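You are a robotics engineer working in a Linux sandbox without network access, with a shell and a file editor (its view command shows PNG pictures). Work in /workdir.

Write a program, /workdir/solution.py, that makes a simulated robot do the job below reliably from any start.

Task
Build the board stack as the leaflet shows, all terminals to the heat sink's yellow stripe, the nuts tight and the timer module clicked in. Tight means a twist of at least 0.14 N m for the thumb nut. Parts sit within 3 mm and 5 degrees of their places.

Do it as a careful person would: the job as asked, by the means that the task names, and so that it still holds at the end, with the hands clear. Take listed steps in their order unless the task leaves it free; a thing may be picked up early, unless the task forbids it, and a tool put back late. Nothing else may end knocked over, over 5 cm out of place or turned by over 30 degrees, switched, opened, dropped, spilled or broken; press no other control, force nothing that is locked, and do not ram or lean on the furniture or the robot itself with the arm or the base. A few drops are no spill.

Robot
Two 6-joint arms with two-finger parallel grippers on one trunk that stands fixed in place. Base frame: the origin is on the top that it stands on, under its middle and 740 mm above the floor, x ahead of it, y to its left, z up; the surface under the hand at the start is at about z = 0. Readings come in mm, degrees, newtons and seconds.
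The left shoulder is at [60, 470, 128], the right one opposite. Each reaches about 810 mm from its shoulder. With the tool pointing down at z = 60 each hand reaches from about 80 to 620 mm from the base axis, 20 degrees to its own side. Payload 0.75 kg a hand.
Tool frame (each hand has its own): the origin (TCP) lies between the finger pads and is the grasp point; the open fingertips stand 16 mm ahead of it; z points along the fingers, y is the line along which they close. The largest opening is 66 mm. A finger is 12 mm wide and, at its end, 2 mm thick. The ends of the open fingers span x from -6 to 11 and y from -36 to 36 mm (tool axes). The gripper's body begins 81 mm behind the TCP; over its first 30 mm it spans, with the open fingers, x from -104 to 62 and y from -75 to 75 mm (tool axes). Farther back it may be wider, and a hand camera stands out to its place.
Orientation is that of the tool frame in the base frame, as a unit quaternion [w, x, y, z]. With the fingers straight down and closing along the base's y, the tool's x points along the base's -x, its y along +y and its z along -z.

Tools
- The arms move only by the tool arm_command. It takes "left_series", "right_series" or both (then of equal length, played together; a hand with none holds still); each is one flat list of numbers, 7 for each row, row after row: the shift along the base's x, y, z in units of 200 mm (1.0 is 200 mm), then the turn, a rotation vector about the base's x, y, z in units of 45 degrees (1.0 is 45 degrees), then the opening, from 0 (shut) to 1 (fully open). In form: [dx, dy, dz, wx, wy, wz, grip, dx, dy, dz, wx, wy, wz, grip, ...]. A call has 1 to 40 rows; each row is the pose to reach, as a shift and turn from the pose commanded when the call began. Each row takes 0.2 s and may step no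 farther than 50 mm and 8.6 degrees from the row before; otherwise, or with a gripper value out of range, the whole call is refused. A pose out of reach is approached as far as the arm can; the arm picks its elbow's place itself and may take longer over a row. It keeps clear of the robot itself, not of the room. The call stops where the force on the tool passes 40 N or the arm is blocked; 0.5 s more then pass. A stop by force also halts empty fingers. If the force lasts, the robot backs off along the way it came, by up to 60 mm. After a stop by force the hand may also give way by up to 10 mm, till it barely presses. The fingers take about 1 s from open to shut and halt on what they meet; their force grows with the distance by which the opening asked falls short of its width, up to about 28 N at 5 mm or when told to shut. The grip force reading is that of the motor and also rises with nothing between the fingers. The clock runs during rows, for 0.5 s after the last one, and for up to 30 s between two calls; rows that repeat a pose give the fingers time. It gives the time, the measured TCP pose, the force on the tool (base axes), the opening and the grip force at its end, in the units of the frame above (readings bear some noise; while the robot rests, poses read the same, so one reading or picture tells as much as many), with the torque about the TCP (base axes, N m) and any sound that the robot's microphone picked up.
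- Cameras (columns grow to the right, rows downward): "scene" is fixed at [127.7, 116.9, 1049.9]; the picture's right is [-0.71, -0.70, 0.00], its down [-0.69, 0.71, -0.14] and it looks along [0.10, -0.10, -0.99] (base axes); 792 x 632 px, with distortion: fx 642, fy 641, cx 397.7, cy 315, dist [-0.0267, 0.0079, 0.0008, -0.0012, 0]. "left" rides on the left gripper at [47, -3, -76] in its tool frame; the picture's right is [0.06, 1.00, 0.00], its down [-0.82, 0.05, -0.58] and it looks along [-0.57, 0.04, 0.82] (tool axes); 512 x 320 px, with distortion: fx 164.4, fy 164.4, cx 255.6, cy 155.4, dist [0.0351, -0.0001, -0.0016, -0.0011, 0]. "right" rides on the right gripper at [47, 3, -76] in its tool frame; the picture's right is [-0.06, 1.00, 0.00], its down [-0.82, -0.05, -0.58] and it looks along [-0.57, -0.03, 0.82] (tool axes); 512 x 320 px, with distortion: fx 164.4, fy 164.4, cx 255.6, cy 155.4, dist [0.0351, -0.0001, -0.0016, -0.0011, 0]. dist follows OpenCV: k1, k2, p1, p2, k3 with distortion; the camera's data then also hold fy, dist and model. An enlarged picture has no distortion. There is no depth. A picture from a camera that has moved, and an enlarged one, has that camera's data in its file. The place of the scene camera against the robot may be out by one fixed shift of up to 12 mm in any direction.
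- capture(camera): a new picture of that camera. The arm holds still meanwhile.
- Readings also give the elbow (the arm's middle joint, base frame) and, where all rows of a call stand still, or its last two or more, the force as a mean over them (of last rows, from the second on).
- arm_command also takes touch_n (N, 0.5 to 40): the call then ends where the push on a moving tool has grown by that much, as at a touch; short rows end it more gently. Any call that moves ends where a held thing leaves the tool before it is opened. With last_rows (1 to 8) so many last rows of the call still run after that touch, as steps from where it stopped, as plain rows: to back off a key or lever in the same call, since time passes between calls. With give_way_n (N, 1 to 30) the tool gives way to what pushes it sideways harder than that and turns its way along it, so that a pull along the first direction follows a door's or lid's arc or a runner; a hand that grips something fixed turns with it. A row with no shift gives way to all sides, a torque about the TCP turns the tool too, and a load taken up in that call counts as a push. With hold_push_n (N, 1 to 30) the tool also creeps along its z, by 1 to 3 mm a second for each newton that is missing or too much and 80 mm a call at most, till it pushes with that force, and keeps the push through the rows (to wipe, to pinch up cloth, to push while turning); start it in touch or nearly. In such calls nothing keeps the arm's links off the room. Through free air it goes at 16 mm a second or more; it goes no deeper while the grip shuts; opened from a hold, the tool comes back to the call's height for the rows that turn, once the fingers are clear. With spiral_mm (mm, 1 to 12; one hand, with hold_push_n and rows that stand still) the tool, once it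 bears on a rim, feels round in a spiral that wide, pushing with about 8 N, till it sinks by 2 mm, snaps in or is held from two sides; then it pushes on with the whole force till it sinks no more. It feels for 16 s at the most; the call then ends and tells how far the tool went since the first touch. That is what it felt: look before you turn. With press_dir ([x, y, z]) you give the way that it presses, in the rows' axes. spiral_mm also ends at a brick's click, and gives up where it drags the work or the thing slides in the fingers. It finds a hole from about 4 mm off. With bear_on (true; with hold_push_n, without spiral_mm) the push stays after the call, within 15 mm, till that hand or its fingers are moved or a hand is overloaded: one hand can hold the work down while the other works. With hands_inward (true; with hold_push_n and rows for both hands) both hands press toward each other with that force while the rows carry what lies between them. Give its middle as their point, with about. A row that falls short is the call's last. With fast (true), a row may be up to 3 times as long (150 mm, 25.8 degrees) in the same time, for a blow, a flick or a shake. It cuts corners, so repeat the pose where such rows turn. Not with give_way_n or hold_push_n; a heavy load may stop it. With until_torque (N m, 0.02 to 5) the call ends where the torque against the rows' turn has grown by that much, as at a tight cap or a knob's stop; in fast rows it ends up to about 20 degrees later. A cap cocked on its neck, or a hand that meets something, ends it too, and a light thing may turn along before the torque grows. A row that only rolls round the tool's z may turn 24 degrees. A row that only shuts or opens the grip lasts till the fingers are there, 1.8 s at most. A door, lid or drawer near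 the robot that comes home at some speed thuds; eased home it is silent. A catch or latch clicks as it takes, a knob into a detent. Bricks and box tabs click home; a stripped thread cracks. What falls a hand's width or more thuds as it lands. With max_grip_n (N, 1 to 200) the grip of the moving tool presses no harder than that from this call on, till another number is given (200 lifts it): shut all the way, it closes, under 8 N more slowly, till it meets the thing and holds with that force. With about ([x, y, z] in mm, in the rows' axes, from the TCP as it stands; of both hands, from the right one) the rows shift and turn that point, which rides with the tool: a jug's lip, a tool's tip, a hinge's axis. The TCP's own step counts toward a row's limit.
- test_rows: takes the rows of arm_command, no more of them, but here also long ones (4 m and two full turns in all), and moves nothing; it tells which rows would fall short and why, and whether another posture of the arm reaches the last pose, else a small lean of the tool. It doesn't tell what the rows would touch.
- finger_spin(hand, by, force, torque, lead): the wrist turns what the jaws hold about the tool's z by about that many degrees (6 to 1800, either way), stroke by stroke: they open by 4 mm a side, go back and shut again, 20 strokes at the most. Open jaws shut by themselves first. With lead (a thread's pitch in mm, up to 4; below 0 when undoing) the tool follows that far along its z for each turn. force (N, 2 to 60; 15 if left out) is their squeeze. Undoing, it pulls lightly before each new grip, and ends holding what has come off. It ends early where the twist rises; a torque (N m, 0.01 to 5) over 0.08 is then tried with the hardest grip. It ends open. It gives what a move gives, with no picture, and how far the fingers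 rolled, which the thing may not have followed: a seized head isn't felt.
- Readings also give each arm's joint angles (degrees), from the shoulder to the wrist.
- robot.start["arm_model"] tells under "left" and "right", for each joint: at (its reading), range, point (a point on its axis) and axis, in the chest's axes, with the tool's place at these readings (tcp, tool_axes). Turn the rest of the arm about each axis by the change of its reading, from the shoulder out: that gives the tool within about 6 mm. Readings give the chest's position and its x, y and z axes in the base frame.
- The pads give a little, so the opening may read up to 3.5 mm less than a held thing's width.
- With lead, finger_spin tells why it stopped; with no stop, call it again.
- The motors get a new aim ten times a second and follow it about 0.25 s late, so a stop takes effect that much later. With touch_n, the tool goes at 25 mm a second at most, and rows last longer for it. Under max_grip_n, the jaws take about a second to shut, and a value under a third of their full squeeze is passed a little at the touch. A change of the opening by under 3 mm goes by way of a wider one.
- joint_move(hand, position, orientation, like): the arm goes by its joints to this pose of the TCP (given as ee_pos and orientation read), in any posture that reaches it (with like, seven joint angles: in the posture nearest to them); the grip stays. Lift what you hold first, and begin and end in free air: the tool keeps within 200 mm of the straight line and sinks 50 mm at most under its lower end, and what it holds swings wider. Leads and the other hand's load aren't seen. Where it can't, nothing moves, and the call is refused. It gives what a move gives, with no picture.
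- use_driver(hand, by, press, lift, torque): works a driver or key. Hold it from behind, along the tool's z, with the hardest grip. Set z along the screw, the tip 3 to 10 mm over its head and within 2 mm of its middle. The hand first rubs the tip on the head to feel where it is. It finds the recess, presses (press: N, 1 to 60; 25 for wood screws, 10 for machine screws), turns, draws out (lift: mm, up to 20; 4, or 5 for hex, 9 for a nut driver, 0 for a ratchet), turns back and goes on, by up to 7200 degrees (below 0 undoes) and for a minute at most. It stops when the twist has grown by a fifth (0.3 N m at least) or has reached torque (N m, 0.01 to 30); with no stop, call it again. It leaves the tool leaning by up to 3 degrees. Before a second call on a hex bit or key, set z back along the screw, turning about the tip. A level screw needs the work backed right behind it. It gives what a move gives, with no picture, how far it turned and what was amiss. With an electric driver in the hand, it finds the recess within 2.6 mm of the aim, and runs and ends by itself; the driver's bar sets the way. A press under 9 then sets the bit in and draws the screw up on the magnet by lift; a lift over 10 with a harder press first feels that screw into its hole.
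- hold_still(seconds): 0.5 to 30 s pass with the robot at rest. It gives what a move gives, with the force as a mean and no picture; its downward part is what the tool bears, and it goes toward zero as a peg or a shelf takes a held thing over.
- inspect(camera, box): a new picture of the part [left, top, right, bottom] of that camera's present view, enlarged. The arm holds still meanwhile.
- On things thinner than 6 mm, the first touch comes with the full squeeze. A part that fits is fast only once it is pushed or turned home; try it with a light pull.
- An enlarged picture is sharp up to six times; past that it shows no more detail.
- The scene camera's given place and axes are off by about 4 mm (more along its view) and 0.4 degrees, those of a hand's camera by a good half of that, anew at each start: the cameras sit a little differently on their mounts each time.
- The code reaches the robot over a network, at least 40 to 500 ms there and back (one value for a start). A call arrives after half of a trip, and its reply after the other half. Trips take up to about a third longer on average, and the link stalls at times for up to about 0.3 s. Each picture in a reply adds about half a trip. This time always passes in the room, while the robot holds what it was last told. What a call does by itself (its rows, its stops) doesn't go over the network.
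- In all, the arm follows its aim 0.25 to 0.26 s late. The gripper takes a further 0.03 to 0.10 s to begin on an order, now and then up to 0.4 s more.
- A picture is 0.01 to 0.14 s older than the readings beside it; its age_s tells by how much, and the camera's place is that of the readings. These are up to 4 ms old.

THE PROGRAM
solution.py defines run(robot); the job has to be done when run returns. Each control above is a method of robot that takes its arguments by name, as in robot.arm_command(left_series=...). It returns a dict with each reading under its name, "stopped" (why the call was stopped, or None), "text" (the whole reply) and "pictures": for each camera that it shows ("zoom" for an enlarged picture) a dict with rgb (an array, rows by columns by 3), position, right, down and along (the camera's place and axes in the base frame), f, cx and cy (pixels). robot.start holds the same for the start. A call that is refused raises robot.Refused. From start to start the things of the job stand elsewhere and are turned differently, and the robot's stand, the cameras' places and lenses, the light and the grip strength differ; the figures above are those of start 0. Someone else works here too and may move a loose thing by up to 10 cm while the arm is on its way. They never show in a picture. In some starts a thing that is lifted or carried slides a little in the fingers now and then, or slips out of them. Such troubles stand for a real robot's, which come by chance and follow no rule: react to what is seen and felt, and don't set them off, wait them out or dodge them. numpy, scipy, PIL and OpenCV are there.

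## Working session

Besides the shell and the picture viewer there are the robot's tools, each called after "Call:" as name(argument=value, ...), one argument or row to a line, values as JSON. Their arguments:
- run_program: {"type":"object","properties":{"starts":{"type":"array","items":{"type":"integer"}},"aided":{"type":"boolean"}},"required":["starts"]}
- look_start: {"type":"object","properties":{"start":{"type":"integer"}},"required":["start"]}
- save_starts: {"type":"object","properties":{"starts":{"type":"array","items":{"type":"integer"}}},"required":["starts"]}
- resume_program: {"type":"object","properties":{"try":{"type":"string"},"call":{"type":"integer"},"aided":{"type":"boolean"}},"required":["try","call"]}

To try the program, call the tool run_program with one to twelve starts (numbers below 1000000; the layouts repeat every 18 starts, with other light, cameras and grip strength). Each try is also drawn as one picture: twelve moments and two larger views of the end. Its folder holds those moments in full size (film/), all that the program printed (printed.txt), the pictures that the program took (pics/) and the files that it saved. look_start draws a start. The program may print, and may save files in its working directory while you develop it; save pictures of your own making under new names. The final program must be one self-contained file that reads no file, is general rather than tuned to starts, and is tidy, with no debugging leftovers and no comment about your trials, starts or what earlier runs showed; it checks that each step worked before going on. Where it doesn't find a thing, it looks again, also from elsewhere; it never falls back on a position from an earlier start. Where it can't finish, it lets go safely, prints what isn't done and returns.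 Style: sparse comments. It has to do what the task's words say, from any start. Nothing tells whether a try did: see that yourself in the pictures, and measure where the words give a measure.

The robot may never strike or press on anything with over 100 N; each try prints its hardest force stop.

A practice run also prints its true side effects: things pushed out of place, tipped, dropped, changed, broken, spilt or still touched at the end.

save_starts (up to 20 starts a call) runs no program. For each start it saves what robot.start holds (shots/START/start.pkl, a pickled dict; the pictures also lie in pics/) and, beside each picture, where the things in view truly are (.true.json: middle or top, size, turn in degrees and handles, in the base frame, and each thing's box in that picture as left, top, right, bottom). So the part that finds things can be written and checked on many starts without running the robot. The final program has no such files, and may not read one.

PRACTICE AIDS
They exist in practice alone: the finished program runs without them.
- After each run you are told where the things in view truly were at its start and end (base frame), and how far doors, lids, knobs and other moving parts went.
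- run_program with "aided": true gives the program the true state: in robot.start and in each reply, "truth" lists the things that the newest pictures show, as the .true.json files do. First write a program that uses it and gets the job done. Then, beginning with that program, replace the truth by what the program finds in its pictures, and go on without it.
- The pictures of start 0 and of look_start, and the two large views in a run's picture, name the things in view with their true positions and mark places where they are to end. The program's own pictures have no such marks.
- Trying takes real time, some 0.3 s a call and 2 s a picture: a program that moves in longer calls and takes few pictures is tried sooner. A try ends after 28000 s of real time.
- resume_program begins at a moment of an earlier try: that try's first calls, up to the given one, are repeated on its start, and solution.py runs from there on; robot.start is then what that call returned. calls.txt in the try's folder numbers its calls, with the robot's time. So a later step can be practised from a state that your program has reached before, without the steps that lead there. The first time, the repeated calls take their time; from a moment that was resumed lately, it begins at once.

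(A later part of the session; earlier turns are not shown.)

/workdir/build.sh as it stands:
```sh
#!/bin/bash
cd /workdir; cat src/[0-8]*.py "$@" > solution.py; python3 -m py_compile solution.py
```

```bash
cd /workdir && cat src/60_job.py
```

```text
# ---------------------------------------------------------------- the job

class Job:
    def __init__(self, robot):
        self.robot = robot
        self.arms = [Arm(robot, hand) for hand in HANDS]
        self.world = self.planner = self.busy = self.focus = self.searching = self.last_try = self.overview = None
        self.clicked = False

    # ------------------------------------------------------------ getting about

    def move(self, arm, goal, opening=None):
        """Goes to goal round all known things, slowly where they are near, and sets the fingers' opening."""
        opening = arm.opening if opening is None else opening
        arm.bend()
        if opening < arm.opening - 3:
            arm.grip(opening)
        qs, rooms = self.world.route(arm, goal)
        steps = [offset(arm.chain.tool(a), arm.chain.tool(b)) for a, b in zip(qs[1:], qs)]
        paces = np.clip(2.5 * np.minimum(rooms[1:], rooms[:-1]), 12, 32 if arm.held else 60)
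        s = np.cumsum([0] + [max(norm(x[:3]), 260 * norm(x[3:]), 0.01) / pace for x, pace in zip(steps, paces)])
        at = s[-1] * (1 - np.cos(np.linspace(0, np.pi, min(int(s[-1]) + 4, 36))[1:])) / 2
        arm.keep_free(arm.play(arm.leading(np.array([np.interp(at, s, q) for q in qs.T]).T), fast=True))
        arm.arrive(goal)
        if opening > arm.opening:
            arm.grip(opening)

    def park(self, arm):
        R = turn(EZ, -12 * SIDE[arm.hand])
        self.move(arm, pose(arm.chain.shoulder * (1, 1, 0) + R @ (250, 0, 210), R @ DOWN))

    def clear_away(self):
        if self.busy:
            self.park(self.busy)
        self.busy = None

    def travel(self, arm, goal, opening=None):
        """Moves the arm to goal, with the other one out of its way."""
        if self.busy is not arm:
            self.clear_away()
        self.busy = arm
        self.move(arm, goal, opening)

    @staticmethod
    def raised(arm, by):
        return arm.within_reach(shifted(arm.T, by * EZ))

    @staticmethod
    def aimed(arm, eye, target, yaw, share=1.0):
        """The tool's pose with the camera at eye, leant by a share of the way towards the target."""
        R = turn(EZ, yaw) @ DOWN
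        R = rot(share * rotvec(swing(R @ unit((-0.17, 0, 1)), unit(target - eye)))) @ R
        return pose(eye - R @ arm.mount[:3, 3], R)

    # ------------------------------------------------------------ looking

    def scene_colours(self, reply=None):
        picture = straightened((reply or self.robot.capture(camera="scene"))["pictures"]["scene"])
        view = View(picture, camera_pose(picture))
        return Colours(view, table_colour([view]))

    def glimpses(self):
        """Views from all the cameras, with the hands moved from place to place."""
        for x, y in ((280, 280), (200, 120), (300, 150)):
            for arm in self.arms:
                arm.glide(arm.within_reach(pose((x, SIDE[arm.hand] * y, 260), DOWN)), 30)
                yield Colours(arm.look(TABLE), arm.table)
            yield self.scene_colours()

    def prepare(self):
        pictures = {hand: straightened(self.robot.start["pictures"][hand]) for hand in HANDS}
        seen, first = [self.scene_colours(self.robot.start)], [arm.q for arm in self.arms]
        for arm in self.arms:
            view = View(pictures[arm.hand], arm.T @ arm.mount, arm.blockers())
            arm.table = table_colour([view])
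            seen.append(Colours(view, arm.table))
        sink = next((T for T in map(find_sink, itertools.chain(seen, self.glimpses())) if T is not None), None)
        if sink is None:
            raise Lost("the heat sink was not found")
        self.world = World(sink, [arm.chain.shoulder for arm in self.arms])
        self.world.leaflet = pose(sink[:3, 3] + 120 * EX, turn(EY, LEAFLET_LEAN))
        self.planner = Planner(self.world, self.arms)
        self.busy, self.focus = self.arms[1], sink[:3, 3]
        for arm in self.arms:
            if not arm.find_fingers():
                self.park(arm)
                arm.find_fingers()
            self.persist(self.calibrate, arm)
        self.world.base = pose(np.mean([arm.model.x[6:9] for arm in self.arms], 0))
        self.clear_away()
        seen = [self.scene_view()]
        for arm, q in zip(self.arms, first):
            T = arm.model.tool(q)
            view = View(pictures[arm.hand], T @ arm.mount, [(fingers_shape(FULL_OPENING), T, 1)])
            seen.append(Colours(view, arm.table))
        self.world.leaflet = find_leaflet(seen, sink)

    def scene_view(self):
        """The scene camera's view, lined up with the heat sink."""
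        colours, world = self.scene_colours(), self.world
        view = colours.view
        fit = Fit([view], SINK, world.sink, (8, 8, 8, 0.3, 0.3, 0.3), 4, view.slide(SINK, world.sink, 16))
        if fit.share > 0.5:
            view.T = shifted(view.T, world.sink[:3, 3] - fit.T[:3, 3])
        return colours

    def survey(self):
        """Looks over the bench from above with the arms out of the way."""
        with contextlib.suppress(Trouble):
            self.clear_away()
        self.overview = self.scene_view()
        self.world.take_in(self.overview)

    def find_fallen(self, kind):
        """Looks at what has turned up since the last survey, from the focus on, till a part of this kind shows."""
        world, before = self.world, self.overview
        self.survey()
        view, news = self.overview.view, filter(world.on_bench, self.overview.newcomers(before, kind))
        for p in sorted(news, key=lambda p: norm(p - self.focus))[:3]:
            p = view.at_height(view.project(p), world.landing(view, p)[2] + kind.foot + 2)
            for distance in (280, 360) if kind.is_board else (170, 220):
                with contextlib.suppress(Trouble):
                    arm, T = self.vantage(p, distance)
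                    self.travel(arm, T, FULL_OPENING)
                    world.parts = [other for other in world.parts if other.kind is not kind or norm(other.p - p) > 18]
                    world.parts.append(Part(kind, pose(p)))
                    self.examine(arm, world.parts[-1], 25)
                    self.last_try = None
                    return

    def look_round(self, arm, p, reach):
        """Looks at the table within reach of p; gives the view's colours and the parts that it shows."""
        fixed = [(shape, T, 0.5) for shape, T, _ in self.world.fixed()[:2]]
        ring = [p + turn(EZ, a) @ (reach, 0, 0) for a in range(0, 360, 30)]
        colours = Colours(arm.look(ring, fixed), arm.table)
        shown = self.world.take_in(colours)
        self.world.forget_boards(colours.view, shown)
        return colours, shown

    def vantage(self, p, distance):
        """The arm and its tool's pose for a look down on the table at p."""
        best = 25, None, None
        slants = (0, -0.45, 0.45)
        for x, y, yaw, arm in itertools.product(slants, slants, range(0, 360, 60), self.arms):
            T = self.aimed(arm, p + distance * unit((x, y, 1)), p, yaw)
            cost = arm.strain(T) + 6 * (x * x + y * y) + (arm is not self.busy) + 0.3 * arm.roll_to(T)
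            if cost < best[0]:
                best = min(best, (cost + self.world.crowding(T, FULL_OPENING), arm, T), key=lambda option: option[0])
        if best[1] is None:
            raise Trouble("the place is out of sight")
        return best[1:]

    def search(self):
        """Looks over the bench from above, then patch by patch from near the focus on. After each look,
        gives the doubt that a part may have by now to be worth a try."""
        world, last = self.world, self.focus
        for shift, doubt in ((0, 15), (PATCH / 2, 35)):
            self.survey()
            yield doubt
            patches = self.focus + grid_points(*[np.arange(-7, 8) * PATCH + shift] * 2)
            patches = patches[np.any([world.open_table(patches + d) for d in around((0, 0, 0), (60, 60, 0))], 0)]
            while len(patches):
                nearest = np.argmin(norm(patches - self.focus, axis=1) + 0.5 * norm(patches - last, axis=1))
                last, patches = patches[nearest], np.delete(patches, nearest, 0)
                with contextlib.suppress(Trouble):
                    arm, T = self.vantage(last, 380)
                    self.travel(arm, T, FULL_OPENING)
                    self.look_round(arm, last, 0.73 * PATCH)
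                yield doubt

    def examine(self, arm, part, reach):
        """Fits the part's pose; where it has gone, gives the part of its kind that turned up nearby."""
        world, kind, before = self.world, part.kind, part.T if part.fitted else None
        colours, shown = self.look_round(arm, part.p, kind.radius + reach)
        fit = again = None if before is None else refit(colours.view, kind, before, 3, 2 if kind.is_board else 0.4)
        if not fit or fit.share < 0.9:
            other = fit_part(colours, kind, part.T)
            fit = other if not fit or other and other.score > 1.3 * fit.score else fit
        world.parts = [p for p in world.parts if p is not part]
        needed = 0.55 + 0.07 * kind.is_round if part in shown or fit is again else 0.68 + 0.1 * kind.is_round
        if fit and fit.share > needed and not world.mounted(fit.T):
            part.T, part.fitted = fit.T, True
            world.parts = [part] + [p for p in world.parts if p.fitted or not part.covers(p)]
            return colours
        world.mistakes.append((kind, part.p))
        if part not in shown:
            self.move(arm, self.raised(arm, max(part.p[2] + 150 - arm.T[2, 3], 0)), FULL_OPENING)
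            self.look_round(arm, part.p, 130)
        raise Mistake(f"the {kind.name} was not where it was expected")

    def sight_sink(self, arm, doubt):
        """Looks at the heat sink, which may seem doubt mm off, and learns from it where the hand is."""
        world = self.world
        arm.wait(0.5)
        view = arm.look(apply(world.sink, np.vstack([around((0, 0, 0), (100 + doubt, 55 + doubt, 0)),
                                                     around((0, 0, STUD_TOP), (66 + doubt, 25 + doubt, 0))])),
                        [(world.stack, world.sink, 1.5)])
        fit = fit_sink(view, world.sink, doubt)
        if fit.share > 0.7 and fit.count > 60:
            arm.model.learn(arm.q, fit, world.sink)
            return True
        return False

    def calibrate(self, arm):
        side, centre, sightings = SIDE[arm.hand], self.world.sink[:3, 3], 0
        for eye, roll in 3 * (((-40, 90, 300), 0), ((-50, 30, 250), -100), ((-20, 60, 270), 70), ((-60, 270, 330), 0)):
            yaw = side * roll + heading(centre - arm.chain.shoulder) * (roll != 0)
            eye = centre + np.multiply(eye, (1, side, 1))
            self.travel(arm, arm.within_reach(self.aimed(arm, eye, centre, yaw, 0.7)))
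            sightings += self.sight_sink(arm, (50, 24, 14, 12)[sightings])
            if sightings == 4:
                return
        raise Trouble("the heat sink was not made out from the hand")

    # ------------------------------------------------------------ picking up

    def choose(self, kind, goal):
        """The loose part of this kind that is handiest for the goal."""
        def cost(part):
            far = [[max(norm((p - arm.chain.shoulder)[:2]) - 470, 0) / 45 for p in (part.p, goal[:3, 3])]
                   for arm in self.arms]
            lying, in_the_way = part.T[2, 2] < 0.8, part.fitted and self.world.headroom(part.p[None]) > 0
            return self.world.doubt(part) + min(np.square(far).sum(1).min(), 14) + 6 * lying - 20 * in_the_way

        for doubt in itertools.chain([15], self.searching):
            if any(p.kind is kind and self.world.doubt(p) < doubt for p in self.world.parts):
                break
        parts = [p for p in self.world.parts if p.kind is kind]
        if not parts:
            raise Lost(f"no {kind.name} was found")
        return min(parts, key=cost)

    def plan(self, part, goal, colours=None):
        def clutter(tool, gap):
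            apart = [norm(offset(tool, bad) / (30, 30, 30, 0.5, 0.5, 0.5)) for bad in part.bad_holds]
            cost = 14 * np.exp(-np.square(apart)).sum() + self.world.overhang(tool)
            if not colours:
                return cost
            X = apply(tool, FINGERTIP + grid_points((-6, 0, 6), np.outer((-1, 1), (gap / 2 - 2, gap / 2 + 3))))
            return cost + np.nansum(colours.share(colours.dark, X) * np.clip((17 - X[:, 2]) / 8, 0, 1)) / 3

        move = self.planner.best(part, goal, clutter)
        if move.cost > 90 and (part.fitted or not move.arm):
            raise Trouble(f"the {part.kind.name} cannot be reached")
        return move

    def pick_up(self, part, goal):
        """Takes the part with a hold that suits its goal, or else a stop on the way there."""
        kind, move = part.kind, self.plan(part, goal)
        for _ in range(3):
            arm = move.arm
            back = (75 if kind.is_board else 55) * unit(EZ - move.pick[:3, 2])
            self.travel(arm, self.world.hover(arm, shifted(move.pick, back)), FULL_OPENING)
            colours = self.examine(arm, part, 38)
            move = self.plan(part, goal, colours)
            if move.arm is arm:
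                break
        opening, T = min(move.width + kind.room, FULL_OPENING), part.T
        way = T[:3, 2] if kind.is_board else EZ
        arm = move.arm
        part.bad_holds.append(move.pick)
        self.travel(arm, shifted(move.pick, 27 * way), opening)
        arm.settle(shifted(move.pick, 25 * way))
        self.examine(arm, part, 12)
        if norm(part.p - T[:3, 3]) > 8 or abs(part.T[:3, 2] @ T[:3, 2]) < 0.97:
            raise Mistake(f"the {kind.name} has moved")
        pick = shifted(move.pick, part.p - T[:3, 3]) if kind.is_round else part.T @ inv(T) @ move.pick
        arm.descend(shifted(pick, way))
        for higher in (0, 1, 2.5):
            if arm.reach(shifted(pick, higher * way), (2.2, 2.2, 2.5)) > 2:
                raise Trouble(f"the fingers did not get round the {kind.name}")
            arm.grip(0)
            if arm.gap < move.width + 2.5:
                break
            arm.grip(opening)
        if not -4.5 < arm.gap - move.width < 2.5:
            raise Trouble(f"the fingers missed the {kind.name}")
        part.bad_holds.pop()
        self.world.parts.remove(part)
        part.home, part.T = part.T, inv(arm.T) @ part.T
        part.T[1, 3] -= apply(part.T, kind.grip)[1]
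        arm.held = part
        overlap = 8 - arm.zone_gap(apply(part.home, kind.hull)).min()
        if overlap > 0:
            arm.glide(shifted(arm.T, 1.3 * overlap * unit((arm.T[:3, 3] - arm.chain.shoulder) * (1, 1, 0)) + 5 * EZ), 8)
        arm.glide(self.raised(arm, max(45, self.world.headroom(apply(part.home, kind.hull)))))
        return move

    def check_hold(self, arm):
        """Measures how the part sits in the fingers."""
        part, kind = arm.held, arm.held.kind
        view = arm.look(apply(arm.T @ part.T, kind.hull * (1 + 7 / kind.radius)))
        view.blockers = [view.blockers[0], (SINK, self.world.sink, 0.5)]
        pivot, fit = arm.T @ pose(apply(part.T, kind.grip)), refit(view, kind, arm.T @ part.T, 3)
        for doubt, swings in ((3, (-5, 5, -11, 11)), (8, (0, -10, 10, -20, 20, -30, 30)), (3, (0, -5, 5))):
            fits = [refit(view, kind, pivot @ pose(R=turn(EY, a)) @ inv(pivot) @ fit.T, doubt, 5) for a in swings]
            best = max(fit, *fits, key=lambda f: f.score * (1.15 if f is fit else 1))
            if best is fit and fit.share > 0.8:
                break
            fit = best
        if fit.share < 0.55:
            raise Trouble(f"the {kind.name} does not sit right in the fingers")
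        part.T = inv(arm.T) @ fit.T

    def let_go(self, arm, room, height):
        arm.held = None
        if arm.gap > 2:  # fingers shut on nothing would sweep things aside as they open
            arm.grip(min(arm.gap + room, FULL_OPENING))
        clear = arm.within_reach(shifted(arm.T, (height - arm.T[2, 3]) * EZ))
        if not arm.glide(clear, 20):
            arm.arrive(clear)
        if arm.T[2, 3] < height - 9:
            arm.glide(clear)

    def set_down(self, arm, rest):
        """Lays the held part down in the given pose, to take it anew."""
        part = arm.held
        self.travel(arm, arm.within_reach(shifted(rest, 30 * EZ) @ inv(part.T)))
        with contextlib.suppress(Trouble):
            self.check_hold(arm)
        arm.line_up(shifted(rest, 12 * EZ) @ inv(part.T), 2)
        arm.glide(shifted(rest, -EZ) @ inv(part.T), 4)
        part.T = arm.T @ part.T
        self.let_go(arm, 14, arm.T[2, 3] + 35)
        self.world.parts.append(part)

    # ------------------------------------------------------------ building

    def pinpoint(self, arm, kind, goal):
        """The goal, corrected by a close look at the socket or at a stud."""
        arm.wait(0.5)
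        if kind is TIMER:
            board = goal @ inv(TIMER_SEAT)
            fit = refit(arm.look(apply(board, BLUE.hull * 1.05), [(SINK, self.world.sink, 0)]), BLUE, board, 2)
            return fit.T @ TIMER_SEAT if fit.share > 0.6 else goal
        tips = apply(self.world.sink, [(x, y, STUD_TOP) for x, y in STUDS])
        tips = tips[norm((tips - goal[:3, 3])[:, :2], axis=1) < kind.radius]
        view = arm.look(np.vstack([around(tip, 10) for tip in tips]))
        starts, reach = ([centred(view, PAD, tips[0], 4)], 0.8) if kind is NUT else (tips, 3)
        shifts = [shift for shift in [centred(view, STUD_TIP, p, reach) for p in starts] - tips if shift.any()]
        return shifted(goal, np.median(shifts, 0)) if shifts else goal

    def approaches(self, arm, tool, goal, entry):
        """Try after try, brings the held part to rest just over its way in, entry mm over its goal,
        and gives the tool's pose with the part at the goal."""
        part, kind = arm.held, arm.held.kind
        over = arm.within_reach(shifted(tool, (entry + (42 if kind is NUT else 32)) * EZ))
        self.travel(arm, over)
        for attempt, aside in enumerate((0, 0, EX, -EX, EY, -EY)):
            self.check_hold(arm)
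            place = self.pinpoint(arm, kind, goal) if attempt or kind in (NUT, TIMER) else goal
            if kind.is_round:
                R = tool[:3, :3] @ part.T[:3, :3]
                place = pose(place[:3, 3], swing(R[:, 2] * np.sign(R[2, 2]), EZ) @ R)
            end = shifted(place, aside) @ inv(part.T)
            planned, needed = (self.planner.awkwardness(arm, T, entry + 8, arm.gap + 12) for T in (tool, end))
            if kind is NUT:
                askew = needed == np.inf or abs(part.p[0] - 3) > 3.2 or angle(part.T[:3, 2], -EZ) > 6
            else:
                askew = needed > planned + 10 and angle(end[:3, 2], tool[:3, 2]) > 5
            if askew:
                raise Trouble(f"the {kind.name} sits askew in the fingers")
            arm.line_up(shifted(end, (entry + 9) * EZ), 0.9 if kind is SPACER else 0.65)
            yield end
            arm.glide(over)
        raise Trouble(f"the {kind.name} would not go on")

    def stack_up(self, arm, tool, goal):
        part = arm.held
        entry = STUD_TOP + part.kind.foot - goal[2, 3]
        for end in self.approaches(arm, tool, goal, entry):
            arm.glide(shifted(end, (entry - 7) * EZ), 4)
            if arm.T[2, 3] < end[2, 3] + entry - 3.5:
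                arm.glide(shifted(end, EZ), 10, touch_n=12)
            for _ in range(2):
                if arm.T[2, 3] > end[2, 3] + 6:
                    arm.seek(6, 2.5)
            if arm.T[2, 3] < end[2, 3] + 6:
                if part.kind.is_board:
                    return
                self.check_hold(arm)
                if norm(offset(arm.T @ part.T, goal)[:3] * (1, 1, 0.2)) < 3.5:
                    return

    def nut_seating(self, arm, stud):
        """How far the held nut has come down on the stud, and how far it is off its axis."""
        try:
            self.check_hold(arm)
        except Trouble:
            return 0, np.inf
        arm.wait(0.5)
        p = apply(arm.T, arm.held.p)
        depth = STUD_TOP + NUT.foot - p[2]
        if depth < -4:
            raise Trouble("something is on the stud")
        return depth, norm(p[:2] - stud[:2])

    def start_nut(self, arm, tool, goal):
        """Sets the nut on its stud's chamfer and turns it, bearing on it, so that the thread takes it."""
        q, entry = arm.model.angles(tool), STUD_TOP + NUT.foot - goal[2, 3]
        q[5] = arm.chain.limits[5, 0] + np.radians(38)
        tool = arm.model.tool(q)
        tool = shifted(tool, goal[:3, 3] - apply(tool, arm.held.p + 3 * EX))
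        for attempt, end in enumerate(self.approaches(arm, tool, goal, entry)):
            stud = apply(end, arm.held.p)
            arm.glide(shifted(end, (entry - 3.5) * EZ), 4)
            depth, aside = self.nut_seating(arm, stud)
            seated = depth > (0.35 if aside < 2 else 0.75) and aside < 4.5
            turned = 300 if seated or attempt > 1 else 0
            if turned:
                arm.spin(turned)
                depth, aside = self.nut_seating(arm, stud)
                if depth > 0.75 and aside < 4.5 or seated and aside < 2.5:
                    return
            # Turn back before lifting: a nut that the thread has caught would take the heat sink along.
            arm.relax()
            arm.spin(-turned - 30)
            arm.glide(self.raised(arm, 12), 6)

    def tighten(self, goal):
        """Runs a started nut down and twists it tight."""
        def cost(wrench):
            poses = [shifted(wrench.at(a), rise * EZ) for a in range(-50, 51, 20) for rise in (0, 27)]
            return (wrench.arm is not self.busy) + max(wrench.arm.strain(T) + self.world.crowding(T, 30) for T in poses)

        wrench = min((Wrench(arm, goal, flip) for arm in self.arms for flip in (0, 180)), key=cost)
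        arm, over = wrench.arm, shifted(wrench.at(Wrench.REACH), 27 * EZ)
        self.travel(arm, over, 34)
        arm.wait(0.5)
        nut = self.confirm(arm, NUT, goal, (6, 0))
        wrench.axis[:2, 3] = nut[:2, 3]
        wrench.engage()
        wrench.run_down(min(nut[2, 3] - goal[2, 3], 6) / PITCH)
        tight = wrench.make_tight()
        self.let_go(arm, 8, over[2, 3])
        if self.confirm(arm, NUT, goal, (0, 3))[2, 3] > goal[2, 3] + 2.5 or not tight:
            raise Trouble("the thumb nut is not tight")

    def plug_in(self, arm, tool, goal):
        for end in self.approaches(arm, tool, goal, 6):
            arm.sounds.clear()
            arm.glide(shifted(end, EZ), 3)
            arm.seek(20, 3)
            self.clicked = "snap" in str(arm.sounds) or "click" in str(arm.sounds)
            if self.clicked:
                return
            self.check_hold(arm)
            if norm(offset(arm.T @ arm.held.T, goal)[:3]) < 4.8:
                return

    def press_home(self, goal):
        """Presses on the timer with shut fingers, unless it has clicked already."""
        if self.clicked:
            return
        tools = [goal @ pose(TIMER.top * EZ, turn(EZ, yaw) @ DOWN) @ pose(-FINGERTIP) for yaw in range(0, 360, 45)]
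        arm, tool = min(itertools.product(self.arms, tools), key=lambda pair: self.planner.awkwardness(*pair, 25, 40))
        self.travel(arm, shifted(tool, 25 * EZ), 8)
        arm.line_up(shifted(tool, 15 * EZ), 1.5)
        arm.sounds.clear()
        arm.glide(tool, 4)
        arm.bear_down(28, 15)
        self.clicked = "snap" in str(arm.sounds) or "click" in str(arm.sounds)
        arm.glide(shifted(tool, 25 * EZ))
        arm.grip(40)
        if self.confirm(arm, TIMER, goal)[2, 3] > goal[2, 3] + 1 and not self.clicked:
            raise Trouble("the timer module has not clicked in")

    def confirm(self, arm, kind, goal, rises=(0,)):
        """The pose of the part at its goal, or risen from it by so much."""
        blockers = [(SINK, self.world.sink, 0), (self.world.stack, self.world.sink, -0.5)]
        view = arm.look(apply(goal, kind.hull * (1 + 12 / kind.radius)), blockers)
        fit = max((refit(view, kind, shifted(goal, rise * EZ), 2) for rise in rises), key=lambda f: f.share)
        if len(rises) > 1:
            fit = Fit([view], kind.shape, fit.T, (12, 12, 12, 2, 2, 4), 0.7)
        x, y, z = fit.T[:3, 3] - goal[:3, 3]
        seen = fit.share > (0.78 if kind is NUT else 0.66) and fit.count > 24
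        near = np.hypot(x, y) < 4.5 and -5 < z < max(rises) + 4
        if not (seen and near and Colours(view, arm.table).matches(kind, fit.T)):
            raise Trouble(f"the {kind.name} is not in its place")
        return fit.T

    def in_place(self, kind, goal):
        """Looks whether the last try left the part at its goal, from where the hand is and from elsewhere."""
        arm, put, self.last_try = self.last_try.arm, self.last_try.put, None
        poses = [arm.within_reach(pose((*put[:2, 3], STUD_TOP + height), turn(EZ, roll) @ put[:3, :3]))
                 for height, roll in ((50, 0), (80, 70), (80, -70))]
        for T in [None] * int(norm((arm.T - poses[0])[:3, 3]) < 35) + [T for T in poses if arm.strain(T) < np.inf]:
            with contextlib.suppress(Trouble):
                if T is not None:
                    self.travel(arm, T, FULL_OPENING)
                self.confirm(arm, kind, goal, {NUT: (6,), TIMER: (0, 3)}.get(kind, (0,)))
                return True
        return False

    def fetch(self, kind, goal):
        """Gets a loose part of this kind to the goal."""
        if self.last_try and self.in_place(kind, goal):
            return
        part = self.choose(kind, goal)
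        if kind.is_board and part.fitted and norm(apply(part.T - goal, kind.hull), axis=1).max() < 4.5:
            return
        part.tries += 1
        for _ in range(4):
            move = self.pick_up(part, goal)
            if not move.stopover:
                break
            self.set_down(move.arm, at_rest(kind, move.put @ part.T))
        else:
            raise Trouble(f"the {kind.name} cannot be brought to its place")
        self.last_try = move
        {NUT: self.start_nut, TIMER: self.plug_in}.get(kind, self.stack_up)(move.arm, move.put, goal)
        self.let_go(move.arm, 12, max(STUD_TOP, move.arm.T[2, 3]) + 34)
        if not self.in_place(kind, goal):
            raise Slip(kind)

    def recover(self, trouble):
        """Frees the hand and lifts it; after a slip, looks where the part has gone."""
        arm = self.busy
        if arm is None or isinstance(trouble, Mistake):
            return
        arm.wait(1)
        height = max(arm.T[2, 3] + max(10, self.world.headroom(around(arm.T[:3, 3], 25))), 70)
        if arm.held:
            arm.glide(shifted(arm.T, (height - arm.T[2, 3]) * EZ))
            self.set_down(arm, self.planner.refuge(arm))
        elif arm.T[2, 3] < 170:
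            self.let_go(arm, 12, height)
        if isinstance(trouble, Slip):
            self.focus, self.searching = arm.T[:3, 3] * (1, 1, 0), self.search()
            self.find_fallen(trouble.kind)

    def persist(self, step, *arguments):
        """Does the step, and again after a trouble, a few times."""
        troubles, last = 0, None
        while True:
            try:
                if last:
                    self.recover(last)
                return step(*arguments)
            except (Trouble, self.robot.Refused) as trouble:
                troubles, last = troubles + (0.25 if isinstance(trouble, Mistake) else 1), trouble
                if troubles > 5:
                    raise

    def install(self, kind, at):
        goal, self.searching = self.world.sink @ pose(at), self.search()
        self.survey()
        self.persist(self.fetch, kind, goal)
        self.world.add_to_stack(kind, at)
        if kind in (NUT, TIMER):
            self.persist(self.tighten if kind is NUT else self.press_home, goal)
        else:
            self.sight_sink(self.busy, 4)

    def withdraw(self, finished):
        """Lays down what is held and takes the hands away."""
        for _ in range(3):
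                if not finished:
                    self.recover(None)
                return self.clear_away()


def steps():
    """The leaflet's steps: each part's kind and its place on the heat sink."""
    z = STANDOFF_TOP
    for board, small in ((TAN, SPACER), (GREEN, SPACER), (BLUE, NUT)):
        z += PCB
        yield board, (0, 0, z)
        for x, y in STUDS:
            yield small, (x, y, z + small.foot)
        z += SPACER_LENGTH * (small is SPACER)
    yield TIMER, (0, SOCKET_Y, z + TIMER_SEAT[2, 3])


def run(robot):
    job, todo = Job(robot), list(steps())
    try:
        job.prepare()
        while todo:
            job.install(*todo[0])
            del todo[0]
    except Exception as reason:
        print(f"Stopped, as {reason}. Not done: {', '.join(kind.name for kind, _ in todo)}.")
    job.withdraw(not todo)
```

```bash
cd /workdir && ./build.sh && python3 dev/lint.py && wc solution.py && cp solution.py tmp/solution_036.py && cp -r src tmp/src_036 && grep -n "say\|Spy\|truth\|sab" solution.py | head
```

```text
unused globals ['run']
unused attrs ['__lt__']
unknown attrs ['FIRM', 'LIGHT', 'LOOSE', 'REACH']
long lines 0
  2203  13652 106324 solution.py
```

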